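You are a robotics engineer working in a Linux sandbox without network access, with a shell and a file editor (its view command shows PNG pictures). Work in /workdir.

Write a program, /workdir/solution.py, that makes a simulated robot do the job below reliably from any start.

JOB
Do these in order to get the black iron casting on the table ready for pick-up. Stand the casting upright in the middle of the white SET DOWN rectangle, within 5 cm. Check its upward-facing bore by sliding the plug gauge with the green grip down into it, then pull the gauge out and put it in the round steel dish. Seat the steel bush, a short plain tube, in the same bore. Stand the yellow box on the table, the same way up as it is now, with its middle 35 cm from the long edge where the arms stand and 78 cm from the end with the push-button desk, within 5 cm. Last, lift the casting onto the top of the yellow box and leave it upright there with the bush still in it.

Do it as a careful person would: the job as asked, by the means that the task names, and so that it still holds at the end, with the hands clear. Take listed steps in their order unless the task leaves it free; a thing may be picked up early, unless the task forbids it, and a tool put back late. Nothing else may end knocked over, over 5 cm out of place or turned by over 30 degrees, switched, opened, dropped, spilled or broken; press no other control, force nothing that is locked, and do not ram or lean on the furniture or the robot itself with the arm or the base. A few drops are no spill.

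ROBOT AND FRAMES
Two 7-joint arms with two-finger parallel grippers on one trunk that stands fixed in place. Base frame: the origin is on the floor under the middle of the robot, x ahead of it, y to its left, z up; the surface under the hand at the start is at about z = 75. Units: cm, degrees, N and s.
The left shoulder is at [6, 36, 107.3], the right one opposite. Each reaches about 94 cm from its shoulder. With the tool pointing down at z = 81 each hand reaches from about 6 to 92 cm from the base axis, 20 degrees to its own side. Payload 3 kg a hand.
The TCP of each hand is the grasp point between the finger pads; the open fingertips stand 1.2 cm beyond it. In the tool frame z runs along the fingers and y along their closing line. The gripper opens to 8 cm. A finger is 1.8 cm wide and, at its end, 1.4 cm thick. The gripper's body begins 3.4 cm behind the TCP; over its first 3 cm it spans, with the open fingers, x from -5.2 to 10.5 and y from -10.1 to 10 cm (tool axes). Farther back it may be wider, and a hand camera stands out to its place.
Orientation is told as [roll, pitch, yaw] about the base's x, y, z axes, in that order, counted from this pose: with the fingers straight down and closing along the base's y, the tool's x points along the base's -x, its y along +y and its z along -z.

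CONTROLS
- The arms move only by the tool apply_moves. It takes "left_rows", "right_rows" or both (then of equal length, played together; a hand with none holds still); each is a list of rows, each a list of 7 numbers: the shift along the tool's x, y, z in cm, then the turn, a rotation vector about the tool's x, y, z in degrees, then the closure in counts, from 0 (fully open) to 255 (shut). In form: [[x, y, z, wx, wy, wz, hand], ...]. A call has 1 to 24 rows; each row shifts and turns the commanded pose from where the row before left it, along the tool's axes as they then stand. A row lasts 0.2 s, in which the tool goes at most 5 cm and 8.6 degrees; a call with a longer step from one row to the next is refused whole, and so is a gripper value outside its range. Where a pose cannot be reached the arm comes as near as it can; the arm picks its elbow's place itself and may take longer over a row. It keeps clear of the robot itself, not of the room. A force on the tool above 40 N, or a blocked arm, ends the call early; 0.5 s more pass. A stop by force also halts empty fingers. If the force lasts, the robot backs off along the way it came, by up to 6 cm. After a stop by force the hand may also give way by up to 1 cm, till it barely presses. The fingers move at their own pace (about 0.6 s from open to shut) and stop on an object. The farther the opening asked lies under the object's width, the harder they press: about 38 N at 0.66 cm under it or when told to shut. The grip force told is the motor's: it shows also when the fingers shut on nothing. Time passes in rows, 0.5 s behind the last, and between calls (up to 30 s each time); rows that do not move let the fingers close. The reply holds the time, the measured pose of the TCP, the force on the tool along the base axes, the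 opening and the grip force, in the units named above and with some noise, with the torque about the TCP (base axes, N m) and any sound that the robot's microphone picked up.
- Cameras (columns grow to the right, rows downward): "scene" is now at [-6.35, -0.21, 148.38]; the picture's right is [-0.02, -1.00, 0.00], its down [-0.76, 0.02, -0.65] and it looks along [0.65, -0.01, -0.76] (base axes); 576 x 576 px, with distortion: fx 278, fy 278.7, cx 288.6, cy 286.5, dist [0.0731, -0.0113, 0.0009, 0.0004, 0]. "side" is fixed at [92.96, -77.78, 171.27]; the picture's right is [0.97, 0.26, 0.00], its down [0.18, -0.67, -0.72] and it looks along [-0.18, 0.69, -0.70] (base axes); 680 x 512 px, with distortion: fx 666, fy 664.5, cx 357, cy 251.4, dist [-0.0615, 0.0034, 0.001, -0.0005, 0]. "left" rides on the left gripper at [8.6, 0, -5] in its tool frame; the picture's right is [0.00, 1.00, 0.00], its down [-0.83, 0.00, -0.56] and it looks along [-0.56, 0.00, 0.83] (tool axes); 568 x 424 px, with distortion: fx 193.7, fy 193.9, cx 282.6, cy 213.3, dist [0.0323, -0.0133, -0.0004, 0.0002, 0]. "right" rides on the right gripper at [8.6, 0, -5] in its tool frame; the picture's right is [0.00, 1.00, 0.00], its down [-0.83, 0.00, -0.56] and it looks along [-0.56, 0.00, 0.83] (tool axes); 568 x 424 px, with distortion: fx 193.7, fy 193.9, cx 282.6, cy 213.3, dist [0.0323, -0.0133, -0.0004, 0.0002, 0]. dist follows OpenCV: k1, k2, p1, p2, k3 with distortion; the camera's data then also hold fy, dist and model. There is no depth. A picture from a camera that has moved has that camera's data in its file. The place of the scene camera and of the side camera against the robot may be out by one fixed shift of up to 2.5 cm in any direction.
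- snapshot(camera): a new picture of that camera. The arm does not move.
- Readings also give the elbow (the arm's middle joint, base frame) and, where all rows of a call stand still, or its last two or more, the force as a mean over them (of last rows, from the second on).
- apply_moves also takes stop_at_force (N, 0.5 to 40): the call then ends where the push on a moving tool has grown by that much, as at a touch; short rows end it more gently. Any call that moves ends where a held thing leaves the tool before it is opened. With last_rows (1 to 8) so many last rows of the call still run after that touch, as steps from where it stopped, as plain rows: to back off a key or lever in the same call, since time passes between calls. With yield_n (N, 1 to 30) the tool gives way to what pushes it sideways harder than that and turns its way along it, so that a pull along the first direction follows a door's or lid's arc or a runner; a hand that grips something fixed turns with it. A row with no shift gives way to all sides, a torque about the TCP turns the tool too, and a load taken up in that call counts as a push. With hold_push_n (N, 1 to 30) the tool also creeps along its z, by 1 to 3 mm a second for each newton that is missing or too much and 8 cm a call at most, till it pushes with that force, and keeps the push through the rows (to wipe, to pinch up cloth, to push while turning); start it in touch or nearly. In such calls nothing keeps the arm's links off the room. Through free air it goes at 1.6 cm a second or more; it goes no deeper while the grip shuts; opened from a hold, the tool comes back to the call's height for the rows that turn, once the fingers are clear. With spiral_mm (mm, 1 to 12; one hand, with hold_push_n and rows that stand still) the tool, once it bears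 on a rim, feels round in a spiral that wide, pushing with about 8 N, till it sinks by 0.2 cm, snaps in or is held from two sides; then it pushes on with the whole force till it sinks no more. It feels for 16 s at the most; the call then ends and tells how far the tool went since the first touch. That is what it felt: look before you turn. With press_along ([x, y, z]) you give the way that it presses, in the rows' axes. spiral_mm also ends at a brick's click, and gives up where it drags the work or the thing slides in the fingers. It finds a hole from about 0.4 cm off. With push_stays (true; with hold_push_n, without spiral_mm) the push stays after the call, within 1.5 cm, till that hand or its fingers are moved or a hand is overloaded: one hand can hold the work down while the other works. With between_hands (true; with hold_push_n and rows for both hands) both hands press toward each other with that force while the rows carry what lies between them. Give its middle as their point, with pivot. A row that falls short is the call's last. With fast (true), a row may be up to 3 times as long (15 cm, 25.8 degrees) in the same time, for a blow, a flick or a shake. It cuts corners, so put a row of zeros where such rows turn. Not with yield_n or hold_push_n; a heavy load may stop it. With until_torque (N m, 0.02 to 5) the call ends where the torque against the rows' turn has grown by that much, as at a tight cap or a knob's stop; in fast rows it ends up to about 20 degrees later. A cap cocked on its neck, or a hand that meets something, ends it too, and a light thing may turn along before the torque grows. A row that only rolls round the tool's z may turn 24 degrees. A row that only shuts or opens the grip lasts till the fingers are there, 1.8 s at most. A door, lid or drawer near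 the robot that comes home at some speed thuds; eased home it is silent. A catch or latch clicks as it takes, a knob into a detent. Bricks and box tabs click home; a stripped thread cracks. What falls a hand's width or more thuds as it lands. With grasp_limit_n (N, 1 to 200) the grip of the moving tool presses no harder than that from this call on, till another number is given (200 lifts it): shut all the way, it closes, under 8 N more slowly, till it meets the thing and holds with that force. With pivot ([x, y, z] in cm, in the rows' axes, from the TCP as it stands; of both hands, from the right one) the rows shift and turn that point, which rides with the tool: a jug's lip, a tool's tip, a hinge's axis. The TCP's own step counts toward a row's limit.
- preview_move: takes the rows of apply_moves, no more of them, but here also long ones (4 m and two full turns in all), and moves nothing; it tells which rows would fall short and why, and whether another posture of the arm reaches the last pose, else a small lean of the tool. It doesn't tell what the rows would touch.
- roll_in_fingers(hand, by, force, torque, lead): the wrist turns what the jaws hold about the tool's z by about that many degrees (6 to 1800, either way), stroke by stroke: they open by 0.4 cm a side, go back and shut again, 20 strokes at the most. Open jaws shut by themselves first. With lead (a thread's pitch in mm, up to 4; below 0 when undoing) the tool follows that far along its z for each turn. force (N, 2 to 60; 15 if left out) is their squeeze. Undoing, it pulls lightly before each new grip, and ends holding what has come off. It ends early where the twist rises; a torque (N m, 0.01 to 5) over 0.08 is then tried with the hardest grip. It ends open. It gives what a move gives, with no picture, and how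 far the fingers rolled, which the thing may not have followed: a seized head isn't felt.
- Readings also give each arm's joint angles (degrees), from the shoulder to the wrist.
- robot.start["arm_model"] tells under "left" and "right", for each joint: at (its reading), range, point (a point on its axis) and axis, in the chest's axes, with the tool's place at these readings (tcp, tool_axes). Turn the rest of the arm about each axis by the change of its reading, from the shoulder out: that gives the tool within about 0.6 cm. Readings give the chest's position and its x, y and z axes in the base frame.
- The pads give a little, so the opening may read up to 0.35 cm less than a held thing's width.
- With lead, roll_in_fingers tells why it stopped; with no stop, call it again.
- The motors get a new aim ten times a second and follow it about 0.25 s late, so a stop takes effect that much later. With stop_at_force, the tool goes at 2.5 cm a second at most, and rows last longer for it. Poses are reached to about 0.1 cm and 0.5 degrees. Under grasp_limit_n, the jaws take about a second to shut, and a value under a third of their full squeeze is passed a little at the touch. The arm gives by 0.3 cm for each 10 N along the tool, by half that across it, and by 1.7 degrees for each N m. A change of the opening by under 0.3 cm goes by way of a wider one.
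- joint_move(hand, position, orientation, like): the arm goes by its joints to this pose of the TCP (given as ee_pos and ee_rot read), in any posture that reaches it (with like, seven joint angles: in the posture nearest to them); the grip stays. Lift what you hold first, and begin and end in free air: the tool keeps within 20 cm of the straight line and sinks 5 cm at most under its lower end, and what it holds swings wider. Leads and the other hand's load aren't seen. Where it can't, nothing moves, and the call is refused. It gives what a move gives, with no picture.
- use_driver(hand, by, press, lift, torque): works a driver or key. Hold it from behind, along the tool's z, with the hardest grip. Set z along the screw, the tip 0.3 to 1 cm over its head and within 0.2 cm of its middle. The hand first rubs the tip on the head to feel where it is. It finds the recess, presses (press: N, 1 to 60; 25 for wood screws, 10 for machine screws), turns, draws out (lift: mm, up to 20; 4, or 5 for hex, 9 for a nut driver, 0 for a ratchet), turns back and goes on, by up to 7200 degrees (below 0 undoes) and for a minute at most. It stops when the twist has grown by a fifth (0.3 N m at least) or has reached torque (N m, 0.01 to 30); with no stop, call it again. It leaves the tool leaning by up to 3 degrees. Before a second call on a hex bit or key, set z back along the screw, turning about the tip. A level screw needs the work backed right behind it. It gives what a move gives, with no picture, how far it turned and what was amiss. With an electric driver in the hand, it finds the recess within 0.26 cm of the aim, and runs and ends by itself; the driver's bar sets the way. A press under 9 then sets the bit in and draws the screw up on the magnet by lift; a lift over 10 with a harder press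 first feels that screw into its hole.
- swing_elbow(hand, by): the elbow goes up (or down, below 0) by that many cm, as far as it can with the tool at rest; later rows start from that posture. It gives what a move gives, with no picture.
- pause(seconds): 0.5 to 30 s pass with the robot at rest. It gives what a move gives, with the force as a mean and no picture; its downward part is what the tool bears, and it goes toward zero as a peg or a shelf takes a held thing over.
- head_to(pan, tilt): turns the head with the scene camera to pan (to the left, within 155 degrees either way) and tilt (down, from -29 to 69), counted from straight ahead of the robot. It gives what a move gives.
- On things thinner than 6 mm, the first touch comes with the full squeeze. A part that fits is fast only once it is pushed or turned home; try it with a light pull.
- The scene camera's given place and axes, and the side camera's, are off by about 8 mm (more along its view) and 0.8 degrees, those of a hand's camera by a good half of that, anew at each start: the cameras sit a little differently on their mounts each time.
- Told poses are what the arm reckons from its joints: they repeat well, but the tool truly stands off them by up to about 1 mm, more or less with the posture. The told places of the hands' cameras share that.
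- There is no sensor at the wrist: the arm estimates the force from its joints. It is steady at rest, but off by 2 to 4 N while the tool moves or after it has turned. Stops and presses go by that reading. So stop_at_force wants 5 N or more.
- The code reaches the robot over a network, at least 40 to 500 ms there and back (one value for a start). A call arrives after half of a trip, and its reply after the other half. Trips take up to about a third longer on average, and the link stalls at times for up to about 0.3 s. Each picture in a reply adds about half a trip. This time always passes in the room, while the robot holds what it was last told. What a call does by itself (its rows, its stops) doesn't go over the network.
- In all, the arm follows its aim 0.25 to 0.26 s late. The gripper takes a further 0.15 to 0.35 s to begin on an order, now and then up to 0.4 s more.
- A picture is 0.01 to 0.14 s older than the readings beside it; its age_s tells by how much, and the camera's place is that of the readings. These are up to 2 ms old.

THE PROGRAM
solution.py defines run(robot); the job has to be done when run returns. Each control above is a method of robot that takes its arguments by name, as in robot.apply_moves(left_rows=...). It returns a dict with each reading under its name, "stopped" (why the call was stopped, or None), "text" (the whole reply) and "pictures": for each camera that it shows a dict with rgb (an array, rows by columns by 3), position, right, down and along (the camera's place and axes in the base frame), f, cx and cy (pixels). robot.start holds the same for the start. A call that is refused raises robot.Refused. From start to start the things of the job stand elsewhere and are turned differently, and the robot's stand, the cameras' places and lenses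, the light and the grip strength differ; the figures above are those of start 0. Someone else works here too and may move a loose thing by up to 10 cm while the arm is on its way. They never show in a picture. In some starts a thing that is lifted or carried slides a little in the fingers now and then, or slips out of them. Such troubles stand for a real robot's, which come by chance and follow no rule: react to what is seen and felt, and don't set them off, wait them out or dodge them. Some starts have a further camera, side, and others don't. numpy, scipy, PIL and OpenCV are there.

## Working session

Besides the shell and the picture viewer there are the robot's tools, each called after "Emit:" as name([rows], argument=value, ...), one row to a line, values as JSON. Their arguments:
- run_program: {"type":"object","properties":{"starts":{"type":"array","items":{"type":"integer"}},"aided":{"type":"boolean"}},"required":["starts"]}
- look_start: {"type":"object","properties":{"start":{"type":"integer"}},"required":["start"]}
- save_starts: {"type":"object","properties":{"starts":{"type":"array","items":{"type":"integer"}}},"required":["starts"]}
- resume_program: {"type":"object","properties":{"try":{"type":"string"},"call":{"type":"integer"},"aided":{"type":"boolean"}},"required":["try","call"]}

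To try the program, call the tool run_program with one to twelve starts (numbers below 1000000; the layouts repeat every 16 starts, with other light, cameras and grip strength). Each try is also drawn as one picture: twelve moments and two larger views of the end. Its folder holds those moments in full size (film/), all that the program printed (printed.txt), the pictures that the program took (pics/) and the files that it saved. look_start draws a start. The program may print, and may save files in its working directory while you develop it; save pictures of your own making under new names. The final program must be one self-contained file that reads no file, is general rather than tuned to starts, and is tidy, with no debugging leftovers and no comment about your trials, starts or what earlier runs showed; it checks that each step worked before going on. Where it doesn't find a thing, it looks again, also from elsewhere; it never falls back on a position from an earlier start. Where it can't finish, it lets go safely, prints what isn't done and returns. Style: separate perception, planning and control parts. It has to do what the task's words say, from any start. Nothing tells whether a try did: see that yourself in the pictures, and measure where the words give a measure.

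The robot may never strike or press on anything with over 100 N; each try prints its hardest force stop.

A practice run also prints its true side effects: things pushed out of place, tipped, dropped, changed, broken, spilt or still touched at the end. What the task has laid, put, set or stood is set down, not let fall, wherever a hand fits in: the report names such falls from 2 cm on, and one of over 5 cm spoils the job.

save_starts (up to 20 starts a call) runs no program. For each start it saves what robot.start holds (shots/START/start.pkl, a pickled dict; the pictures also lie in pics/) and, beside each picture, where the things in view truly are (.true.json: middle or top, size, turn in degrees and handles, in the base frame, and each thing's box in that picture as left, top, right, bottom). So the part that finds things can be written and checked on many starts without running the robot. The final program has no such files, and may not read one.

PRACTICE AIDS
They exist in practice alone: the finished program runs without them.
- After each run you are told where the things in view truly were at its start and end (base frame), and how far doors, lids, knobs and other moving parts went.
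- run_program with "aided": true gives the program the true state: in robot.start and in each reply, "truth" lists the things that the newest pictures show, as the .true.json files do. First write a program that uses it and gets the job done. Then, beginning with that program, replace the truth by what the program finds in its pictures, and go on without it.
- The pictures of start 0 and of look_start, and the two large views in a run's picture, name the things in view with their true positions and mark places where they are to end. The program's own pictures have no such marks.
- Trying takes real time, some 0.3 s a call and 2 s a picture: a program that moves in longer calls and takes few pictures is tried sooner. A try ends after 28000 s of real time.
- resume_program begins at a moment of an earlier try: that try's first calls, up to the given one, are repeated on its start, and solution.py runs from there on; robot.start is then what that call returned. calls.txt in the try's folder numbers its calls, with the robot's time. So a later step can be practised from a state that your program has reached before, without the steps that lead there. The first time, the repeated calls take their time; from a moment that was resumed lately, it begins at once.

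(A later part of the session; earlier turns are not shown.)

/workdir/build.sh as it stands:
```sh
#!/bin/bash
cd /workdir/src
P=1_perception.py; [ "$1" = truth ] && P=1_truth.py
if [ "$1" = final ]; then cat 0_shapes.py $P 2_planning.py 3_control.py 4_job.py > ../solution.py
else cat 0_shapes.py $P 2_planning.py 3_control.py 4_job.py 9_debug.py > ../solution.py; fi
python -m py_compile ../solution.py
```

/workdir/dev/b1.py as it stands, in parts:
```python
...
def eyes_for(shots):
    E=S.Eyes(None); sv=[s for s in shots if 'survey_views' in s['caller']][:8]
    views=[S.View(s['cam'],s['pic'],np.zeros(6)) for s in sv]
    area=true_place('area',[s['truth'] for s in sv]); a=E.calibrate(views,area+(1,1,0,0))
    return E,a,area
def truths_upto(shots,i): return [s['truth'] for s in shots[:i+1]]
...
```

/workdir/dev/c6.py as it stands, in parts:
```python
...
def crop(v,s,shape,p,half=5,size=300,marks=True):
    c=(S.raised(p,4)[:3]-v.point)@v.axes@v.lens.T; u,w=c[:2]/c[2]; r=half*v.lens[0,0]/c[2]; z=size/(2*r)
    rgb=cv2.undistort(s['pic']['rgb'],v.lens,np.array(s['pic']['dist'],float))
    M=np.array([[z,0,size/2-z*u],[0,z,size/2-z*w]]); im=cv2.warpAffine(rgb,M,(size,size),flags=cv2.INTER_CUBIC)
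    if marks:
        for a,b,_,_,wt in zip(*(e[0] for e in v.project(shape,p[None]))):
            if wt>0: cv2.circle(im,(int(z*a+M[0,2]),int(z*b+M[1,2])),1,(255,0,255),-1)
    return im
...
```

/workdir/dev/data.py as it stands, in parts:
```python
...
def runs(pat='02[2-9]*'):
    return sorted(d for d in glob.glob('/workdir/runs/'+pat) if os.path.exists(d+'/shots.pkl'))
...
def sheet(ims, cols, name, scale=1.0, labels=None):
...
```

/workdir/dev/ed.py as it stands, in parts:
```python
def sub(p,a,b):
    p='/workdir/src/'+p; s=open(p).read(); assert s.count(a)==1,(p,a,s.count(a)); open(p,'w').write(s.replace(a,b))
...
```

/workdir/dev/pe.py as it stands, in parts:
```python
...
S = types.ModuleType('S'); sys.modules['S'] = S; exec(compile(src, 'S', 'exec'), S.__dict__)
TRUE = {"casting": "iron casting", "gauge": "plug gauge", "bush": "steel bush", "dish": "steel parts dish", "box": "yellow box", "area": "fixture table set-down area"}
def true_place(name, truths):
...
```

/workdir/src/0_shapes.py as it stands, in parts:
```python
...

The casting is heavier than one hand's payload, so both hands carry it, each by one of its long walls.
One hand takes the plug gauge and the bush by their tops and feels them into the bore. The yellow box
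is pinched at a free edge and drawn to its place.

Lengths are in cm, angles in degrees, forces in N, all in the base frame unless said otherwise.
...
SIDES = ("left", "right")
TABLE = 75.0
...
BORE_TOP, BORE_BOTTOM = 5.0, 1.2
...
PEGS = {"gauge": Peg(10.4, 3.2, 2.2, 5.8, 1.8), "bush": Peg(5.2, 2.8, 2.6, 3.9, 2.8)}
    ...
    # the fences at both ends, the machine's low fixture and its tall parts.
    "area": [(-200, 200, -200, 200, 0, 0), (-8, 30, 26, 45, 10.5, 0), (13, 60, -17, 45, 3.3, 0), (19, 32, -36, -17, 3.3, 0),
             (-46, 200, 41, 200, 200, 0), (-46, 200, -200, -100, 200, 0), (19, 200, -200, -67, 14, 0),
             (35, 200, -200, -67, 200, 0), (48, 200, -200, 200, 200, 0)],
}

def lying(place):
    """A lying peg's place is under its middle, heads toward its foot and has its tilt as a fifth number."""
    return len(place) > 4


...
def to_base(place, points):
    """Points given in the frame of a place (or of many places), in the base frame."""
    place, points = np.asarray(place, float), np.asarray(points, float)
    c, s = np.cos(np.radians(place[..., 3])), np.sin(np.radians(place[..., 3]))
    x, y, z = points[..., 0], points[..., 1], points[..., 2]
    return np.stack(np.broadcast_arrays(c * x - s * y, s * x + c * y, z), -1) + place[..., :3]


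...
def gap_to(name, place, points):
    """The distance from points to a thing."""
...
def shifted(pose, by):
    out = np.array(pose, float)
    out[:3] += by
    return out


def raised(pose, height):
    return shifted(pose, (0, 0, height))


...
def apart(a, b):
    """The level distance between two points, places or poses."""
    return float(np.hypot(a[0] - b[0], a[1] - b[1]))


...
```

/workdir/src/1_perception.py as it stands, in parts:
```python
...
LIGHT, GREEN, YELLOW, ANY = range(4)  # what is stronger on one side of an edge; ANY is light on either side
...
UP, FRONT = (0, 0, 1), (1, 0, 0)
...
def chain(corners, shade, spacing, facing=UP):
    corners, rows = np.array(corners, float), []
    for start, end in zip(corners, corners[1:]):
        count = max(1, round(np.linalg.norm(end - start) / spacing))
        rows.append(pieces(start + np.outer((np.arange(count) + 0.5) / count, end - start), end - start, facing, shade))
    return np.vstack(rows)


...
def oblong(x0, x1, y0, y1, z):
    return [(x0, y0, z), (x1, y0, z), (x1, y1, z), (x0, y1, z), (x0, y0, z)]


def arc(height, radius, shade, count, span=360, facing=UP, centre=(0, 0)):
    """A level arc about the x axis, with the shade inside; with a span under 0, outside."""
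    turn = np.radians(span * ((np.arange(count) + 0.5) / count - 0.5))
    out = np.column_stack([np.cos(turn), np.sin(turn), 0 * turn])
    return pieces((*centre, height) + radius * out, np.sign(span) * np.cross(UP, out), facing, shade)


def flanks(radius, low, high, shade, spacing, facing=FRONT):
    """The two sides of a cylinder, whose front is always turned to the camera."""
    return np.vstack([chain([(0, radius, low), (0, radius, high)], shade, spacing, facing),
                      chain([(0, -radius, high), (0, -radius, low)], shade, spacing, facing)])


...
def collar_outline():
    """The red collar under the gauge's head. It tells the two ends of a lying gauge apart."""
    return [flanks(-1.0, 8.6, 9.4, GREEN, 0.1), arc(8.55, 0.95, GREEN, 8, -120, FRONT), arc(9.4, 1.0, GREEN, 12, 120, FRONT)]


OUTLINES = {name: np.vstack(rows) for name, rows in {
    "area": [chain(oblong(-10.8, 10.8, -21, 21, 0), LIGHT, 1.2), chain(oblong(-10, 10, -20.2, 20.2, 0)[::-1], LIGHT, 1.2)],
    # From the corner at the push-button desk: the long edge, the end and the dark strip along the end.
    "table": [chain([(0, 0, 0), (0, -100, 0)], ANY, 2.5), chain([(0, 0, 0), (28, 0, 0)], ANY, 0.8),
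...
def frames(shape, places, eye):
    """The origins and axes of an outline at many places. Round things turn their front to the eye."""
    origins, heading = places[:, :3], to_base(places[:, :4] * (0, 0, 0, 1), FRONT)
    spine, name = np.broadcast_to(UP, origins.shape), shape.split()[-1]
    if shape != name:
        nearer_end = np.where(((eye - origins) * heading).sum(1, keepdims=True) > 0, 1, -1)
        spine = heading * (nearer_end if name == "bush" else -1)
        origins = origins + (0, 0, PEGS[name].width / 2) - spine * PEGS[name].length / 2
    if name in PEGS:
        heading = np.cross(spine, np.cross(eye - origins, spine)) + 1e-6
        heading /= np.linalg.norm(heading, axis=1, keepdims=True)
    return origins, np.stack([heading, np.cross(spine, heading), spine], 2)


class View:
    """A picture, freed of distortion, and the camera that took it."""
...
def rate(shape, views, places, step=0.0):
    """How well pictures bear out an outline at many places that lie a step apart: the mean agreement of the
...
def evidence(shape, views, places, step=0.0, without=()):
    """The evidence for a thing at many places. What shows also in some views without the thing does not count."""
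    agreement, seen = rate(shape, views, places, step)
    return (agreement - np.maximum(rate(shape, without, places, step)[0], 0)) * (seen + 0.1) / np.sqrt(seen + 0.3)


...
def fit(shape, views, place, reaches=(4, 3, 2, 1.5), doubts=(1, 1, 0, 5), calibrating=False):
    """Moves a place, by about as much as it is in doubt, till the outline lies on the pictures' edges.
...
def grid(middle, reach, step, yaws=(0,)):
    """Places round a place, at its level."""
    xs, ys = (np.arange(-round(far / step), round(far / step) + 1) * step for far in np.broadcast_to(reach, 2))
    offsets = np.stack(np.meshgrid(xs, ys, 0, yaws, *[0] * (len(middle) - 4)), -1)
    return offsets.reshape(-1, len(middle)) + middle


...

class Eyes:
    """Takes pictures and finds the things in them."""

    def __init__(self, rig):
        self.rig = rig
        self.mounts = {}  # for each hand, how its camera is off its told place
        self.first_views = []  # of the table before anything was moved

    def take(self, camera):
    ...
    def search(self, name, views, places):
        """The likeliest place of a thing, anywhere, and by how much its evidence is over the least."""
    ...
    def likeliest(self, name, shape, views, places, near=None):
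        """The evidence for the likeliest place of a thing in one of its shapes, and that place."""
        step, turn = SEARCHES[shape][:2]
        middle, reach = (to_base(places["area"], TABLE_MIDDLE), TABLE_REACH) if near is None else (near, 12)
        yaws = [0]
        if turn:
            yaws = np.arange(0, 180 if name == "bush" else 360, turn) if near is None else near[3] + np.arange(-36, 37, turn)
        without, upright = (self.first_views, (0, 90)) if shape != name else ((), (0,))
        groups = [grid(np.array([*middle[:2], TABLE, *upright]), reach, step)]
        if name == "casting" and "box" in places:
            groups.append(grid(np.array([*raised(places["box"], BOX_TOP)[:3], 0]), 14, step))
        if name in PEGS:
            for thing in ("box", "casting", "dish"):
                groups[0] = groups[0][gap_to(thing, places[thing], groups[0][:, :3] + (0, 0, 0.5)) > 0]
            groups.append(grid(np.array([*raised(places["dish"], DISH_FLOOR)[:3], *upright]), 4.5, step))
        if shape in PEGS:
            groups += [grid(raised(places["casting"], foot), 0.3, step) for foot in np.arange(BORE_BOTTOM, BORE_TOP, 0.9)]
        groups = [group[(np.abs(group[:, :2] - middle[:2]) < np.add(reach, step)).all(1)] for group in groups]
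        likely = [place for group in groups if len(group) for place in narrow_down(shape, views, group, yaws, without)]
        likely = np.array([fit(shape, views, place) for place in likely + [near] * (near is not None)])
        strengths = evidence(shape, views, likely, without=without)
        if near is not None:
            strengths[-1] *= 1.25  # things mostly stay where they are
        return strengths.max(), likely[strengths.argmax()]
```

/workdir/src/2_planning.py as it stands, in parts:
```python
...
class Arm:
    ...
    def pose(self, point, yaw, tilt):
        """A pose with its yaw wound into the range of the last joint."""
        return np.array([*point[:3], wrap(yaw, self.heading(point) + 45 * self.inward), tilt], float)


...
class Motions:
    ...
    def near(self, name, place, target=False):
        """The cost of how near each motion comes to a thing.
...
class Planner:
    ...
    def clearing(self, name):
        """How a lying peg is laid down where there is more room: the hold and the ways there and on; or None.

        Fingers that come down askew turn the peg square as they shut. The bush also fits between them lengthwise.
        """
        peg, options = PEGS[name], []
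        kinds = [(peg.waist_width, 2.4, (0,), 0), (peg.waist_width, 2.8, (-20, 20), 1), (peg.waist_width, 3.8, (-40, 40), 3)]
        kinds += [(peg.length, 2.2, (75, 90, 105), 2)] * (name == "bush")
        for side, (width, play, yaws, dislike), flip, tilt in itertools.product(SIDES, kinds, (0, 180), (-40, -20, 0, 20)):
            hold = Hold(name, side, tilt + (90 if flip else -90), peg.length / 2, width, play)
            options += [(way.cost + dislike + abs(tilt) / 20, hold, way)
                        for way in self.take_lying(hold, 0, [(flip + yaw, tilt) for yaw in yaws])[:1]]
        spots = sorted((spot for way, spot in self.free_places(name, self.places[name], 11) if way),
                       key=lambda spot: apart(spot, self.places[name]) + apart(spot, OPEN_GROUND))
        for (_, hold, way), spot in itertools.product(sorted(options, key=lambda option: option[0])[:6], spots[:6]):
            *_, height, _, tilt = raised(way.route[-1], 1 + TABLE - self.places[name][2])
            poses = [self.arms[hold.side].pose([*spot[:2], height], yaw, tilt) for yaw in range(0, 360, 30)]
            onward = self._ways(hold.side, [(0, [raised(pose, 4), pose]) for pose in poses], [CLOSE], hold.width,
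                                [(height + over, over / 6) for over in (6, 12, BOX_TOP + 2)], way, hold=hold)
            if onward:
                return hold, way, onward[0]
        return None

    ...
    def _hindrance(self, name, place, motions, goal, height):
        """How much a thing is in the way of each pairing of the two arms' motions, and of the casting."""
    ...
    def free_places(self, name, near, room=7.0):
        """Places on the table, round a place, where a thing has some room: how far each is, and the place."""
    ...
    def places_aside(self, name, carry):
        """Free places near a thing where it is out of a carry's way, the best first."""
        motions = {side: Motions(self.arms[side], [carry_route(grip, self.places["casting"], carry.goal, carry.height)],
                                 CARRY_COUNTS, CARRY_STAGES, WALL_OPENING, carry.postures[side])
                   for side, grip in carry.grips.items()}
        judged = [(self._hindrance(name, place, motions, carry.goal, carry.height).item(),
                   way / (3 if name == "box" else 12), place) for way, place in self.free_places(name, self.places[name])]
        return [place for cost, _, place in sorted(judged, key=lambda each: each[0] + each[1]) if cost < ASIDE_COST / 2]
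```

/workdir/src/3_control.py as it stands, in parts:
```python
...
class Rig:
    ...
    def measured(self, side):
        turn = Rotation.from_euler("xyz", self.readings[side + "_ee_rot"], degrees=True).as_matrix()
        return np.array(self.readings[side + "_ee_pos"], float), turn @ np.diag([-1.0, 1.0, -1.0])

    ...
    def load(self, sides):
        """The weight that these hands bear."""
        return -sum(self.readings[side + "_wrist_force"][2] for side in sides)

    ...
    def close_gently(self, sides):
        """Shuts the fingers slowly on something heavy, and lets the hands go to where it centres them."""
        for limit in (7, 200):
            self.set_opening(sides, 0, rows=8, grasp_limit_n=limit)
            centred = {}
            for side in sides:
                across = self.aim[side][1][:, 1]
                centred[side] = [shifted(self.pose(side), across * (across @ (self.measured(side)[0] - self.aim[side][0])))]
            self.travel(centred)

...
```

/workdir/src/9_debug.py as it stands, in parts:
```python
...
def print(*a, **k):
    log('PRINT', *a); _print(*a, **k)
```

```bash
cd /workdir; grep -n -E "STEP|PRINT|likeliest \['bush|righting" runs/033_start20/log.txt | cut -c1-200 | sed -n 1,100p; ls runs/033_start20 runs/033_start20/film
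```

```text
1:STEP survey
36:likeliest ['bush', 'bush'] -> (1.16, array([71.71, -5.98, 75.  ,  0.  ])) (2.0s)
38:STEP casting_to_area
79:STEP check_bore
104:STEP gauge_to_dish
119:STEP seat_bush
126:likeliest ['bush', 'bush'] -> (0.86, array([71.78, -6.23, 75.  ,  0.  ])) (0.0s)
128:likeliest ['bush', 'bush'] -> (0.9, array([71.83, -6.26, 75.  ,  0.  ])) (0.1s)
136:PRINT   STOP t230 seat_bush
137:PRINT Setback: stopped in row 12 (left hand): the held thing left the tool; the commanded pose is now the measured one
140:STEP survey
172:likeliest ['bush', 'bush'] -> (0.33, array([37.3 , 31.22, 76.4 ,  0.  ])) (1.9s)
173:likeliest ['bush', 'lying bush'] -> (0.81, array([ 57.08,  14.87,  75.  , 126.29,  90.  ])) (5.2s)
175:STEP seat_bush
179:righting ['bush'] -> None (0.5s)
180:PRINT Setback: the bush lies where no hand can pick it up
181:STEP survey
210:likeliest ['bush', 'bush'] -> (0.33, array([37.2 , 31.27, 76.4 ,  0.  ])) (2.0s)
211:likeliest ['bush', 'lying bush'] -> (0.71, array([ 57.03,  14.85,  75.  , 129.24,  90.  ])) (5.2s)
213:STEP seat_bush
217:righting ['bush'] -> None (0.5s)
218:PRINT Setback: the bush lies where no hand can pick it up
219:STEP survey
248:likeliest ['bush', 'bush'] -> (0.32, array([37.17, 31.23, 76.4 ,  0.  ])) (2.0s)
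249:likeliest ['bush', 'lying bush'] -> (0.73, array([ 69.41,   1.4 ,  75.  , 101.48,  90.  ])) (5.7s)
251:STEP seat_bush
255:righting ['bush'] -> (Hold(name='bush', side='right', tilt=-65, height=3.9, width=2.8, play=2.4), np.float64(3.0447292986686443), array([ 69.66,   0.12,  76.82, 101.48,  25.  ]), array([ 65.41,  -
258:likeliest ['bush', 'lying bush'] -> (0.73, array([ 70.11,   1.2 ,  75.  , 100.79,  90.  ])) (0.4s)
260:likeliest ['bush', 'lying bush'] -> (0.67, array([ 70.13,   1.04,  75.  , 101.23,  90.  ])) (0.4s)
275:likeliest ['bush', 'bush'] -> (1.15, array([ 65.7 ,  -5.67,  75.  , 101.48])) (0.1s)
282:likeliest ['bush', 'bush'] -> (0.8, array([ 65.74,  -5.8 ,  75.  , 101.48])) (0.0s)
284:likeliest ['bush', 'bush'] -> (0.83, array([ 65.81,  -5.85,  75.  , 101.48])) (0.1s)
294:PRINT   SLID steel bush [-0.07 -0.12 -0.09] 180
306:STEP move_box
338:STEP casting_to_box
359:PRINT   STOP t608 casting_to_box
360:PRINT Setback: stopped in row 7 (right hand): the held thing left the tool; the commanded pose is now the measured one
376:STEP survey
406:likeliest ['bush', 'bush'] -> (1.05, array([ 58.89,  20.62,  76.2 , 300.19])) (1.4s)
408:STEP casting_to_box
445:STEP survey
474:likeliest ['bush', 'bush'] -> (0.94, array([ 60.94, -15.96,  97.8 , 269.87])) (2.3s)
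479:PRINT The job is done.
runs/033_start20:
calls.txt
film
film.png
log.txt
pics
printed.txt
shots.pkl
solution.py

runs/033_start20/film:
00_0s.png
01_18s.png
02_60s.png
03_90s.png
04_131s.png
05_174s.png
06_246s.png
07_314s.png
08_452s.png
09_564s.png
10_733s.png
11_803s.png
```

```bash
cd /workdir; cat dev/h1.py; cat dev/c9.py; cat dev/ed.py; cat dev/data.py
```

```text
from pe import *
class Robot:
    def __init__(s,n): s.start=pickle.load(open(f'/workdir/shots/{n%16}/start.pkl','rb'))
def planner(n,places):
    rig=S.Rig(Robot(n)); P=S.Planner(rig,{k:np.array(v,float) for k,v in places.items()}); rig.readings=dict(rig.readings)
    for h in S.SIDES:
        rig.readings[h+'_joint angles']=P.arms[h].rest; rig.aim[h]=(S.PARKED[h][:3],S.attitude(S.PARKED[h])); rig.yaw[h]=S.PARKED[h][3]
    return P
if __name__=='__main__':
  for n,pl in [(6,dict(area=[61,12,75,0],box=[73,-27.2,75,0],casting=[60.6,15.8,75,-90],dish=[34.1,26.5,75,0],gauge=[50.4,16,75,0],bush=[68.5,-4.2,75,0])),
             (5,dict(area=[61,22,75,0],box=[81.4,-34.9,75,180],casting=[60.6,25.4,75,-90],dish=[32.4,25.5,75,0],gauge=[33.9,-5.5,75,0],bush=[78.3,3,75,0]))]:
    P=planner(n,pl); print(n,P.arms['left'].limits.tolist())
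    for tilt in (0,12,-12,24,-24,36,-36):
        for side in S.SIDES:
            h=S.Hold.by_top('gauge',side,tilt); ws=[P.take_peg(h),P.bring_peg(h,'casting'),P.bring_peg(h,'dish')]
            print(n,side,tilt,[(round(float(w[0].cost),1),int(w[0].route[3][3]),w[0].posture.round().astype(int).tolist()) if w else None for w in ws])
from c8 import *
t0=time.time(); res=[]
while time.time()-t0<400:
    P,name,k,gap,n=sample(len(res)); p0=P.places[name].copy(); t1=time.time()
    for tries in range(4):
        if P.righting(name): break
        c=P.clearing(name)
        if not c: tries=-1-tries; break
        hold,way,on=c; e=on.route[-1]
        P.places[name]=np.array([*e[:2],75,e[3]+(180 if hold.tilt>0 else 0)+(90 if hold.width>5 else 0),90])
    else: tries=9
    res.append((tries,name,k,round(gap,1),n,p0,P.places[name],round(time.time()-t1)))
import collections
print(len(res),collections.Counter(r[0] for r in res),max(r[-1] for r in res))
for r in [r for r in res if r[0] not in (0,1)][:16]: print(r)
def sub(p,a,b):
    p='/workdir/src/'+p; s=open(p).read(); assert s.count(a)==1,(p,a,s.count(a)); open(p,'w').write(s.replace(a,b))
H='0_shapes.py'; P='1_perception.py'; L='2_planning.py'; C='3_control.py'; J='4_job.py'
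import pickle, glob, os, numpy as np, cv2
def runs(pat='02[2-9]*'):
    return sorted(d for d in glob.glob('/workdir/runs/'+pat) if os.path.exists(d+'/shots.pkl'))
def load(d):
    if not d.startswith('/'): d='/workdir/runs/'+d
    return pickle.load(open(d+'/shots.pkl','rb'))
def sheet(ims, cols, name, scale=1.0, labels=None):
    h=max(i.shape[0] for i in ims); w=max(i.shape[1] for i in ims)
    rows=(len(ims)+cols-1)//cols; out=np.zeros((rows*h,cols*w,3),np.uint8)
    for k,i in enumerate(ims):
        if i.ndim==2: i=np.dstack([i]*3)
        i=np.ascontiguousarray(np.clip(i,0,255).astype(np.uint8))
        if labels: cv2.putText(i,str(labels[k]),(3,12),0,0.42,(255,255,0),1)
        out[k//cols*h:k//cols*h+i.shape[0],k%cols*w:k%cols*w+i.shape[1]]=i
    if scale!=1: out=cv2.resize(out,None,fx=scale,fy=scale,interpolation=cv2.INTER_AREA if scale<1 else cv2.INTER_CUBIC)
    cv2.imwrite('/workdir/v/'+name+'.png',out[...,::-1])
```

```bash
cd /workdir; cat dev/b1.py | head -50; cat dev/c6.py; cat dev/pe.py; sed -n 160,180p runs/033_start20/log.txt | cut -c1-200
```

```text
"""replay the calibration of a run, then the glances; errors in the tool frame"""
from pe import *
import sys, collections
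def eyes_for(shots):
    E=S.Eyes(None); sv=[s for s in shots if 'survey_views' in s['caller']][:8]
    views=[S.View(s['cam'],s['pic'],np.zeros(6)) for s in sv]
    area=true_place('area',[s['truth'] for s in sv]); a=E.calibrate(views,area+(1,1,0,0))
    return E,a,area
def truths_upto(shots,i): return [s['truth'] for s in shots[:i+1]]
if __name__=='__main__':
  out=collections.defaultdict(list)
  for d in runs(sys.argv[1]):
    shots=load(d); E,a,area=eyes_for(shots)
    print(d[-10:],a-area,E.mounts['left'],E.mounts['right'])
    for i,s in enumerate(shots):
        if 'glance' not in s['caller']: continue
        c=s['caller']; st=s['step']
        if 'reach_peg' in c: name='bush' if st=='seat_bush' else 'gauge'
        elif 'reach_walls' in c: name='casting'
        elif 'bring' in c: name='dish' if st=='gauge_to_dish' else 'casting'
        else: continue
        t=true_place(name,truths_upto(shots,i))
        if len(t)>4 or S.apart(t,s['pose'])>8: continue
        v=S.View(s['cam'],s['pic'],E.mounts[s['cam']])
        if 'bring' in c:
            h=S.Hold.by_top('bush' if st=='seat_bush' else 'gauge',s['cam'],s['pose'][4]); v.hide(h.hull(s['pose']))
        f=S.fit(name,[v],t.copy())
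        e=S.to_local([0,0,0,s['pose'][3]],f[:3]-t[:3])
        key=(name,[x for x in c if x in('reach_peg','reach_walls','bring')][0], 'high' if s['pose'][2]-75-S.HEIGHTS[name]>6 else 'low')
        if name=='gauge': key=key[:2]+('high' if s['pose'][2]>91 else 'low',)
        out[key].append(e[:2])
  for k,v in out.items():
    v=np.array(v); print(k,len(v),v.mean(0),v.std(0),np.abs(v).max(0))
from pe import *
from b1 import eyes_for, truths_upto
import sys
def crop(v,s,shape,p,half=5,size=300,marks=True):
    c=(S.raised(p,4)[:3]-v.point)@v.axes@v.lens.T; u,w=c[:2]/c[2]; r=half*v.lens[0,0]/c[2]; z=size/(2*r)
    rgb=cv2.undistort(s['pic']['rgb'],v.lens,np.array(s['pic']['dist'],float))
    M=np.array([[z,0,size/2-z*u],[0,z,size/2-z*w]]); im=cv2.warpAffine(rgb,M,(size,size),flags=cv2.INTER_CUBIC)
    if marks:
        for a,b,_,_,wt in zip(*(e[0] for e in v.project(shape,p[None]))):
            if wt>0: cv2.circle(im,(int(z*a+M[0,2]),int(z*b+M[1,2])),1,(255,0,255),-1)
    return im
if __name__=='__main__':
  ims=[];L=[]
  for run in ('032_start17','032_start14','032_start26'):
    shots=load(run); E,a,area=eyes_for(shots)
    for i,s in enumerate(shots):
        if s['step']=='seat_bush' and 'close_views' in s['caller']:
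            v=S.View(s['cam'],s['pic'],E.mounts[s['cam']]); t=true_place('bush',truths_upto(shots,i)); p=S.fit('bush',[v],t)
            for m in (0,1): ims.append(crop(v,s,'bush',p,marks=m)); L.append('%s %d e%.2f'%(run[-7:],i,S.evidence('bush',[v],p[None])[0]))
  sheet(ims,4,'a',labels=L)
"""offline harness for perception"""
import sys, types, numpy as np, cv2, time
from data import *
np.set_printoptions(precision=2, suppress=True, linewidth=200)
src = ''.join(open('/workdir/src/' + f).read() for f in ('0_shapes.py', '1_perception.py', '2_planning.py', '3_control.py', '4_job.py'))
S = types.ModuleType('S'); sys.modules['S'] = S; exec(compile(src, 'S', 'exec'), S.__dict__)
TRUE = {"casting": "iron casting", "gauge": "plug gauge", "bush": "steel bush", "dish": "steel parts dish", "box": "yellow box", "area": "fixture table set-down area"}
def true_place(name, truths):
    T = {t['name']: t for tr in truths for t in tr}; t = T.get(TRUE[name])
    if t is None: return None
    if name == 'area': return np.array([*t['top'], 0.])
    if t['tilt'] > 5: return np.array([*t['centre'], t['yaw'], t['tilt']])
    p = np.array([*t['centre'][:2], t['foot_top_z'][0], t['yaw']], float)
    levels = 75 + np.array([0, 21.6, 1.2, 1.4, 22.8]); l = levels[np.abs(levels - p[2]).argmin()]
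    if abs(l - p[2]) < 0.35: p[2] = l
    if name == 'casting':
        p = S.casting_about(p[:3], p[3])
        if 'bore' in T: p[:2] = T['bore']['top'][:2]
    return p
   t270 travel ('r', [50.77, -2.83, 107.08], [90.0, 0.0], 'F', [0, 1, 1], 'w', 3.3, 0, 'q', [8, 2, 29, 116, -1, 62, -53]) 
confirmed ['right'] -> (0.4, [array([ 52.9 ,   2.14, 107.  , 165.  ,   0.  ]), array([ 52.9 ,   2.14, 107.  , 165.  ,   0.  ])]) (0.0s)
   t273 travel ('r', [52.72, 2.17, 107.14], [165.0, 0.0], 'F', [-1, 1, -1], 'w', 3.3, 0, 'q', [8, 11, 34, 106, -7, 65, -121]) 
likeliest ['box', 'box'] -> (0.34, array([ 72.49, -28.65,  75.  , 180.52])) (1.6s)
confirmed ['right'] -> (1.1, [array([ 71.83, -31.79, 118.83,  90.  ,  -4.  ]), array([ 71.83, -31.79, 118.83,  90.  ,  -4.  ])]) (0.0s)
   t278 travel ('r', [71.8, -31.79, 118.9], [90.0, -4.0], 'F', [-2, 1, -1], 'w', 3.3, 0, 'q', [-6, 20, 14, 74, -9, 87, -82]) 
confirmed ['right'] -> (0.9, [array([ 68.82, -28.78, 118.83,   0.  ,  -4.  ]), array([ 68.82, -28.78, 118.83,   0.  ,  -4.  ])]) (0.0s)
   t282 travel ('r', [68.77, -28.68, 118.97], [0.0, -4.0], 'F', [-1, 4, -1], 'w', 3.3, 0, 'q', [2, 16, 5, 79, -1, 89, 8]) 
likeliest ['box', 'box'] -> (0.71, array([ 71.87, -28.78,  75.  ,   0.02])) (2.2s)
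likeliest ['casting', 'casting'] -> (1.99, array([ 58.42,  20.27,  75.  , 300.36])) (2.0s)
likeliest ['dish', 'dish'] -> (1.4, array([37.3 , 30.45, 75.  , -0.81])) (0.5s)
likeliest ['gauge', 'gauge'] -> (1.15, array([36.86, 30.83, 76.4 ,  0.  ])) (2.9s)
likeliest ['bush', 'bush'] -> (0.33, array([37.3 , 31.22, 76.4 ,  0.  ])) (1.9s)
likeliest ['bush', 'lying bush'] -> (0.81, array([ 57.08,  14.87,  75.  , 126.29,  90.  ])) (5.2s)
survey [] -> None (17.2s)
STEP seat_bush
confirmed ['right'] -> (0.2, [array([ 42., -44., 113.,  40.,   0.]), array([ 42., -44., 113.,  40.,   0.])]) (0.0s)
   t299 travel ('r', [41.92, -43.98, 113.06], [40.0, 0.0], 'F', [0, 3, 0], 'w', 3.3, 0, 'q', [-7, -34, -5, 143, -3, 72, -50]) 
   t300 swing right [ 42. -44. 113.  40.   0.] [ -7 -34  -5 143  -3  72 -50] -> [  1 -35 -11 143  -7  72 -46] 1.1s
righting ['bush'] -> None (0.5s)
PRINT Setback: the bush lies where no hand can pick it up
```

```bash
cd /workdir/dev; cat > d1.py <<'E'
from c6 import *
shots=load('033_start20'); E,a,area=eyes_for(shots)
sv=[(i,s) for i,s in enumerate(shots) if 'survey_views' in s['caller']]
print([i for i,s in sv])
sv=sv[8:16]
t=true_place('bush',truths_upto(shots,sv[-1][0])); print(t)
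ims=[];L=[]
f=np.array([57.08,14.87,75,126.29,90]); g=np.array([69.41,1.4,75,101.48,90])
for p in (f,g):
  for i,s in sv:
    v=S.View(s['cam'],s['pic'],E.mounts[s['cam']])
    ims.append(crop(v,s,'lying bush',p,half=8,size=240)); L.append('%d %.2f'%(i,S.evidence('lying bush',[v],p[None])[0]))
sheet(ims,4,'a',labels=L)
views=[S.View(s['cam'],s['pic'],E.mounts[s['cam']]) for i,s in sv]
for p in (f,g,S.fit('lying bush',views,g)): print(p,S.evidence('lying bush',views,p[None],without=E.first_views),S.rate('lying bush',views,p[None]))
E
python d1.py
```

```text
[1, 2, 3, 4, 5, 6, 7, 8, 25, 26, 27, 28, 29, 30, 31, 32, 35, 36, 37, 38, 39, 40, 41, 42, 45, 46, 47, 48, 49, 50, 51, 52, 71, 72, 73, 74, 75, 76, 77, 78, 83, 84, 85, 86, 87, 88, 89, 90]
[  70.     1.3   76.4 -171.    90. ]
[ 57.08  14.87  75.   126.29  90.  ] [0.66] (array([0.3]), array([4.99]))
[ 69.41   1.4   75.   101.48  90.  ] [0.6] (array([0.38]), array([4.79]))
[ 69.41   1.42  75.   102.94  90.  ] [0.61] (array([0.38]), array([4.79]))
```

View /workdir/v/a.png

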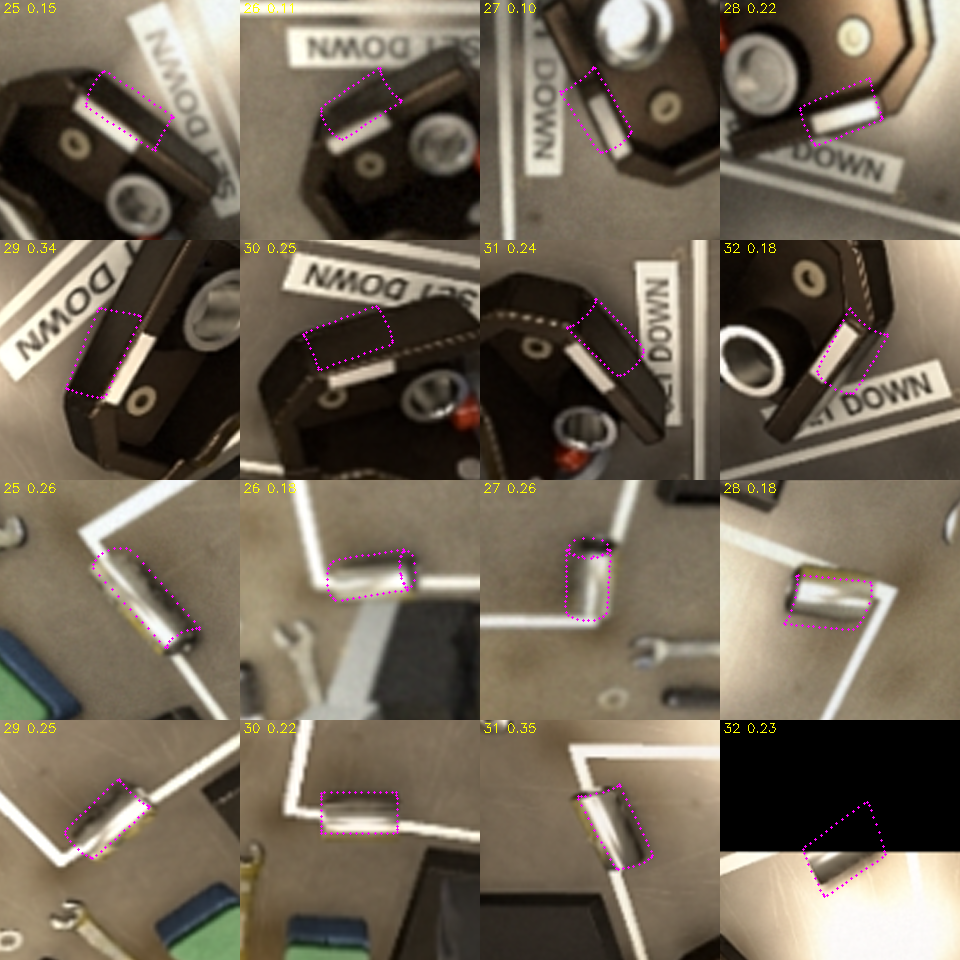

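```bash
cd /workdir/dev; cat > d2.py <<'E'
"""all later surveys: evidence for the true state of each peg and for the best false lying one"""
from pe import *
from b1 import eyes_for, truths_upto
import sys
for d in runs(sys.argv[1]):
    shots=load(d)
    if not shots or not shots[0]['truth']: continue
    E,a,area=eyes_for(shots)
    idx=[i for i,s in enumerate(shots) if 'survey_views' in s['caller']]
    groups=np.split(idx,np.flatnonzero(np.diff(idx)>1)+1)
    for g in groups[1:]:
        tr=truths_upto(shots,g[-1]); pl={n:true_place(n,tr) for n in TRUE}
        if not any(len(pl[n])>4 for n in S.PEGS) or len(pl['casting'])>4: continue
        views=[S.View(shots[i]['cam'],shots[i]['pic'],E.mounts[shots[i]['cam']]) for i in g]
        for n in S.PEGS:
            if len(pl[n])>4:
                s,p=E.search(n,views,pl)
                print(d[-11:],g[0],n,'true',pl[n],'found %.2f'%s,p,'err %.2f'%S.apart(p,pl[n]),flush=True)
E
timeout 550 python d2.py '0[23]*'
```

```text
Traceback (most recent call last):
  File "/workdir/dev/d2.py", line 8, in <module>
    E,a,area=eyes_for(shots)
             ~~~~~~~~^^^^^^^
  File "/workdir/dev/b1.py", line 7, in eyes_for
    area=true_place('area',[s['truth'] for s in sv]); a=E.calibrate(views,area+(1,1,0,0))
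                                                                          ~~~~^~~~~~~~~~
TypeError: unsupported operand type(s) for +: 'NoneType' and 'tuple'
```

```bash
cd /workdir/dev; ls ../runs | tr '\n' ' '; timeout 560 python d2.py '03*'
```

```text
002_start0 003_start0 004_start0 005_start0 006_start7 007_start7 008_start10 008_start12 008_start2 008_start3 008_start4 008_start7 009_start0 010_start0 011_start0 012_start2 012_start5 012_start8 013_start15 014_start0 015_start0 016_start5 017_start0 018_start1 018_start2 018_start3 018_start4 018_start5 018_start6 018_start7 018_start8 019_start0 020_start3 020_start4 020_start9 021_start4 022_start10 022_start11 022_start12 022_start13 022_start14 022_start15 022_start3 022_start5 022_start7 022_start9 023_start10 023_start12 023_start14 023_start15 024_start14 025_start0 025_start1 025_start10 025_start12 025_start15 025_start2 025_start6 025_start8 026_start0 027_start1 027_start2 027_start3 027_start4 027_start5 027_start6 027_start7 027_start8 028_start7 029_start7 030_start7 031_start10 031_start11 031_start12 031_start13 031_start14 031_start15 031_start5 031_start6 031_start7 031_start9 032_start12 032_start13 032_start14 032_start17 032_start26 032_start28 033_start18 033_start19 033_start20 033_start26 033_start29 033_start33 033_start42 033_start44 031_start10 30 bush true [  61.9   -5.3   76.4 -163.    90. ] found 0.59 [ 61.85  -5.31  75.   107.78  90.  ] err 0.05
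031_start12 23 gauge true [ 53.6  12.   76.6 -74.   90. ] found 0.91 [ 53.78  12.13  75.   377.3   90.  ] err 0.23
031_start12 42 gauge true [ 53.9  12.1  80.2 -77.  180. ] found 0.42 [53.89 12.08 75.    0.  ] err 0.02
031_start12 57 gauge true [ 55.7  12.   80.2 172.  180. ] found 0.33 [55.62 11.95 75.    0.  ] err 0.09
031_start12 72 gauge true [52.2 12.  76.6 90.  90. ] found 1.00 [ 51.92  12.07  75.   179.46  90.  ] err 0.29
031_start12 84 gauge true [52.2 13.9 76.6 90.  90. ] found 1.07 [ 51.97  13.91  75.   179.36  90.  ] err 0.23
031_start12 106 bush true [ 67.5   4.8  76.4 137.   90. ] found 0.58 [67.4   4.84 75.   47.53 90.  ] err 0.11
031_start12 118 bush true [ 74.3  -1.1  76.4 138.   90. ] found 0.42 [73.85 -0.76 75.   45.3  90.  ] err 0.56
031_start12 130 bush true [75.6 -2.2 76.4 49.  90. ] found 0.53 [ 75.58  -2.07  75.   139.82  90.  ] err 0.13
031_start12 158 bush true [ 72.9 -12.5 100.4 118.  180. ] found -0.14 [ 61.47 -13.82  75.    88.06  90.  ] err 11.51
032_start12 25 bush true [ 69.2  -3.   76.4 175.   90. ] found 0.65 [69.09 -2.99 75.   83.25 90.  ] err 0.11
033_start20 25 bush true [  70.     1.3   76.4 -171.    90. ] found 0.14 [69.35  1.51 75.   99.12 90.  ] err 0.69
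033_start20 35 bush true [  70.     1.3   76.4 -171.    90. ] found 0.23 [ 57.58  14.47  75.   123.78  90.  ] err 18.10
033_start20 45 bush true [  70.     1.3   76.4 -171.    90. ] found 0.14 [ 66.16  17.28  75.   116.46  90.  ] err 16.44
033_start20 71 bush true [ 59.   20.5  78.8  75.  180. ] found 0.55 [ 58.89  20.62  76.2  -60.  ] err 0.17
033_start20 83 bush true [ 61.  -15.9 100.4  45.  180. ] found -0.12 [ 51.87 -24.12  75.    88.42  90.  ] err 12.28
033_start26 54 bush true [ 60.4   8.5  76.4 174.   90. ] found 0.41 [59.99  8.67 75.   94.74 90.  ] err 0.45
033_start26 82 bush true [ 62.4 -16.8 100.4 112.  180. ] found -0.00 [52.23  8.18 75.   90.31 90.  ] err 26.98
```

```bash
cd /workdir/dev; python - <<'E'
from ed import *
sub(P,'''        if name in PEGS:
            for thing in ("box", "casting", "dish"):
                groups[0] = groups[0][gap_to(thing, places[thing], groups[0][:, :3] + (0, 0, 0.5)) > 0]
            groups.append(''','''        if name in PEGS:
            groups[0] = groups[0][has_room(name, groups[0], places)]
            groups.append(''')
sub(P,'''        strengths = evidence(shape, views, likely, without=without)
''','''        strengths = evidence(shape, views, likely, without=without) * has_room(name, likely, places)
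''')
sub(P,'''class Eyes:''','''def has_room(name, candidates, places):
    """Which of some places of a thing are free. A peg on the table cannot reach into one of the larger things."""
    if name not in PEGS:
        return np.ones(len(candidates), bool)
    ends = (-2.0, 0, 2.0) if lying(candidates[0]) else (0,)
    points = to_base(candidates[:, None], [(end, 0, 1.2) for end in ends])
    gaps = np.min([gap_to(thing, places[thing], points) for thing in ("box", "casting", "dish")], 0)
    return (gaps[:, len(ends) // 2] > 0.7) & (gaps.min(1) > 0) | (candidates[:, 2] > TABLE)


class Eyes:''')
E
cat > d3.py <<'E'
"""all later surveys: the false level of lying pegs"""
from pe import *
from b1 import eyes_for, truths_upto
import sys
for d in runs(sys.argv[1]):
    shots=load(d)
    if not shots or not shots[0]['truth']: continue
    E,a,area=eyes_for(shots)
    idx=[i for i,s in enumerate(shots) if 'survey_views' in s['caller']]
    groups=np.split(idx,np.flatnonzero(np.diff(idx)>1)+1)
    for g in groups[1:]:
        tr=truths_upto(shots,g[-1]); pl={n:true_place(n,tr) for n in TRUE}
        if len(pl['casting'])>4 or pl['casting'][2]>76: continue
        views=[S.View(shots[i]['cam'],shots[i]['pic'],E.mounts[shots[i]['cam']]) for i in g]
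        for n in S.PEGS:
            s,p=E.likeliest(n,'lying '+n,views,pl)
            print(d[-11:],g[0],n,'true',pl[n],'found %.2f'%s,p,'err %.2f'%S.apart(p,pl[n]),flush=True)
E
timeout 560 python d3.py '03[23]*'
```

```text
032_start12 25 gauge true [  45.    28.4   76.4 -169. ] found 0.24 [44.8  31.05 76.4  89.92 90.  ] err 2.66
032_start12 25 bush true [ 69.2  -3.   76.4 175.   90. ] found 1.15 [69.09 -2.99 75.   83.25 90.  ] err 0.11
032_start12 41 gauge true [  45.    28.4   76.4 -169. ] found 0.21 [44.8  30.99 76.4  89.82 90.  ] err 2.60
032_start12 41 bush true [69.6 -3.  75.  42. ] found 0.38 [77.92 28.34 75.   89.37 90.  ] err 32.43
032_start13 15 gauge true [46.1 13.7 75.  92. ] found 0.11 [ 65.84 -51.38  75.    -3.02  90.  ] err 68.01
032_start13 15 bush true [53.8 -0.8 75.  43. ] found 0.19 [ 71.09  58.82  75.   156.72  90.  ] err 62.07
032_start17 33 gauge true [ 41.   28.8  76.4 137. ] found 0.35 [40.77 31.49 76.4  91.83 90.  ] err 2.70
032_start17 33 bush true [65.4 15.1 76.2 18. ] found 0.28 [ 38.11  32.02  76.4  143.94  90.  ] err 32.11
032_start26 20 gauge true [50.7  7.9 75.  46. ] found 0.17 [ 47.51 -25.52  75.   294.28  90.  ] err 33.58
032_start26 20 bush true [61.  -9.2 75.  58. ] found 0.40 [ 61.86 -37.02  75.    83.31  90.  ] err 27.83
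032_start26 56 gauge true [ 40.1  26.6  76.4 -14. ] found 0.18 [ 80.61 -55.77  75.    36.08  90.  ] err 91.79
032_start26 56 bush true [63.  19.  76.2 14. ] found 0.45 [52.2   8.24 75.   90.21 90.  ] err 15.25
032_start26 68 gauge true [ 40.1  26.6  76.4 -14. ] found 0.19 [ 38.11  28.69  76.4  138.92  90.  ] err 2.89
032_start26 68 bush true [63.3 20.7 76.2 25. ] found 0.50 [52.21  8.41 75.   89.94 90.  ] err 16.55
033_start20 25 gauge true [  37.2   30.8   76.4 -108. ] found 0.35 [ 36.81  33.25  76.4  444.48  90.  ] err 2.48
033_start20 25 bush true [  70.     1.3   76.4 -171.    90. ] found 0.64 [69.35  1.51 75.   99.12 90.  ] err 0.69
033_start20 35 gauge true [  37.2   30.8   76.4 -108. ] found 0.32 [36.89 33.41 76.4  86.65 90.  ] err 2.63
033_start20 35 bush true [  70.     1.3   76.4 -171.    90. ] found 0.62 [ 69.36   1.4   75.   100.3   90.  ] err 0.65
033_start20 45 gauge true [  37.2   30.8   76.4 -108. ] found 0.32 [36.95 33.4  76.4  88.58 90.  ] err 2.61
033_start20 45 bush true [  70.     1.3   76.4 -171.    90. ] found 0.63 [ 69.38   1.4   75.   100.96  90.  ] err 0.63
033_start20 71 gauge true [  37.2   30.8   76.4 -108. ] found 0.32 [36.91 33.42 76.4  87.51 90.  ] err 2.64
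033_start20 71 bush true [ 59.   20.5  78.8  75.  180. ] found 0.33 [ 73.94 -61.59  75.   107.01  90.  ] err 83.44
033_start26 24 gauge true [50.7  8.  75.  49. ] found 0.18 [69.49 25.15 75.    9.93 90.  ] err 25.44
033_start26 24 bush true [61.  -9.2 75.  58. ] found 0.26 [68.48 23.85 75.   84.31 90.  ] err 33.89
033_start26 36 gauge true [50.7  8.  75.  49. ] found 0.18 [69.54 23.34 75.    6.74 90.  ] err 24.30
033_start26 36 bush true [61.  -9.2 75.  58. ] found 0.29 [68.47 23.46 75.   84.21 90.  ] err 33.50
033_start26 54 gauge true [ 40.1  26.6  76.4 -41. ] found 0.22 [40.17 29.29 76.4  77.73 90.  ] err 2.69
033_start26 54 bush true [ 60.4   8.5  76.4 174.   90. ] found 0.91 [59.99  8.67 75.   94.74 90.  ] err 0.45
```

```bash
cd /workdir; ./build.sh final; awk 'length>120{print FILENAME": "FNR": "length}' src/[0-4]_[spcj]*.py; python -m pyflakes solution.py 2>&1 | head; python - <<'E'
import re,ast,collections
s=open('/workdir/solution.py').read(); t=ast.parse(s)
names=set()
for n in ast.walk(t):
    if isinstance(n,(ast.FunctionDef,ast.ClassDef)): names.add(n.name)
    if isinstance(n,ast.Name) and isinstance(n.ctx,ast.Store): names.add(n.id)
    if isinstance(n,ast.Attribute) and isinstance(n.ctx,ast.Store): names.add(n.attr)
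    if isinstance(n,ast.arg): names.add(n.arg)
print([n for n in names if len(re.findall(r'\b'+n+r'\b',s))<2])
print(len(s.splitlines()))
E
```

```text
src/0_shapes.py: 80: 124
src/1_perception.py: 88: 125
src/1_perception.py: 92: 123
src/1_perception.py: 354: 125
src/1_perception.py: 363: 122
src/2_planning.py: 470: 125
src/2_planning.py: 472: 123
src/2_planning.py: 607: 122
src/3_control.py: 135: 124
python3.13: No module named pyflakes
['run']
1887
```

```bash
cd /workdir/dev; python - <<'E'
from ed import *
sub(H,'''The casting is heavier than one hand's payload, so both hands carry it, each by one of its long walls.
One hand takes the plug gauge and the bush by their tops and feels them into the bore. The yellow box
is pinched at a free edge and drawn to its place.
''','''The hands' cameras survey the table, and look again at each thing just before it is taken. The casting
is heavier than one hand's payload, so both hands carry it, each by one of its long walls; what stands
in their way is put aside first. One hand takes the plug gauge and the bush (the *pegs*) by their tops
and feels them into the bore. The yellow box is pinched at a free edge and drawn to its place.

Each step is checked by sight or by touch. After a setback the hands set down what they hold, the table
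is surveyed afresh, a fallen peg is stood up, and the job goes on with the first step that is not done.
''')
sub(H,'''    "area": [(-200, 200, -200, 200, 0, 0), (-8, 30, 26, 45, 10.5, 0), (13, 60, -17, 45, 3.3, 0), (19, 32, -36, -17, 3.3, 0),
             (-46, 200, 41, 200, 200, 0), (-46, 200, -200, -100, 200, 0), (19, 200, -200, -67, 14, 0),
             (35, 200, -200, -67, 200, 0), (48, 200, -200, 200, 200, 0)],''','''    "area": [(-200, 200, -200, 200, 0, 0), (-8, 30, 26, 45, 10.5, 0),
             (13, 60, -17, 45, 3.3, 0), (19, 32, -36, -17, 3.3, 0),
             (-46, 200, 41, 200, 200, 0), (-46, 200, -200, -100, 200, 0),
             (19, 200, -200, -67, 14, 0), (35, 200, -200, -67, 200, 0), (48, 200, -200, 200, 200, 0)],''')
sub(P,'''    return [flanks(-1.0, 8.6, 9.4, GREEN, 0.1), arc(8.55, 0.95, GREEN, 8, -120, FRONT), arc(9.4, 1.0, GREEN, 12, 120, FRONT)]''',
'''    return [flanks(-1.0, 8.6, 9.4, GREEN, 0.1), arc(8.55, 0.95, GREEN, 8, -120, FRONT),
            arc(9.4, 1.0, GREEN, 12, 120, FRONT)]''')
sub(P,'''    "area": [chain(oblong(-10.8, 10.8, -21, 21, 0), LIGHT, 1.2), chain(oblong(-10, 10, -20.2, 20.2, 0)[::-1], LIGHT, 1.2)],''',
'''    "area": [chain(oblong(-10.8, 10.8, -21, 21, 0), LIGHT, 1.2),
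             chain(oblong(-10, 10, -20.2, 20.2, 0)[::-1], LIGHT, 1.2)],''')
sub(P,'''        yaws = [0]
        if turn:
            yaws = np.arange(0, 180 if name == "bush" else 360, turn) if near is None else near[3] + np.arange(-36, 37, turn)
''','''        if not turn:
            yaws = [0]
        elif near is None:
            yaws = np.arange(0, 180 if name == "bush" else 360, turn)
        else:
            yaws = near[3] + np.arange(-36, 37, turn)
''')
sub(P,'''            groups += [grid(raised(places["casting"], foot), 0.3, step) for foot in np.arange(BORE_BOTTOM, BORE_TOP, 0.9)]''',
'''            feet = np.arange(BORE_BOTTOM, BORE_TOP, 0.9)
            groups += [grid(raised(places["casting"], foot), 0.3, step) for foot in feet]''')
sub(L,'''        kinds = [(peg.waist_width, 2.4, (0,), 0), (peg.waist_width, 2.8, (-20, 20), 1), (peg.waist_width, 3.8, (-40, 40), 3)]
        kinds += [(peg.length, 2.2, (75, 90, 105), 2)] * (name == "bush")
        for side, (width, play, yaws, dislike), flip, tilt in itertools.product(SIDES, kinds, (0, 180), (-40, -20, 0, 20)):
''','''        kinds = [(peg.waist_width, 2.4, (0,), 0), (peg.waist_width, 2.8, (-20, 20), 1),
                 (peg.waist_width, 3.8, (-40, 40), 3)] + [(peg.length, 2.2, (75, 90, 105), 2)] * (name == "bush")
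        choices = itertools.product(SIDES, kinds, (0, 180), (-40, -20, 0, 20))
        for side, (width, play, yaws, dislike), flip, tilt in choices:
''')
sub(L,'''        judged = [(self._hindrance(name, place, motions, carry.goal, carry.height).item(),
                   way / (3 if name == "box" else 12), place) for way, place in self.free_places(name, self.places[name])]
''','''        judged = [(self._hindrance(name, place, motions, carry.goal, carry.height).item(),
                   way / (3 if name == "box" else 12), place)
                  for way, place in self.free_places(name, self.places[name])]
''')
sub(C,'''                across = self.aim[side][1][:, 1]
                centred[side] = [shifted(self.pose(side), across * (across @ (self.measured(side)[0] - self.aim[side][0])))]
''','''                across, off = self.aim[side][1][:, 1], self.measured(side)[0] - self.aim[side][0]
                centred[side] = [shifted(self.pose(side), across * (across @ off))]
''')
E
cd ..; awk 'length>120{print FILENAME": "FNR": "length}' src/[0-4]_[spcj]*.py; ./build.sh; cat dev/tl.sh dev/ctx.sh
```

```text
#!/bin/bash
# tail of a run's log: tl.sh RUN N
tail -n ${2:-8} /workdir/runs/$1/log.txt | sed "s/'//g; s/np.float64//g; s/array//g" | cut -c1-${3:-330}
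#!/bin/bash
# context round setbacks: ctx.sh RUN before after maxcount width
grep -m ${4:-2} -B ${2:-5} -A ${3:-1} "PRINT Setback" /workdir/runs/$1/log.txt | sed "s/'//g; s/np.float64//g; s/array//g" | grep -v "PRINT   STOP" | cut -c1-${5:-300}
```

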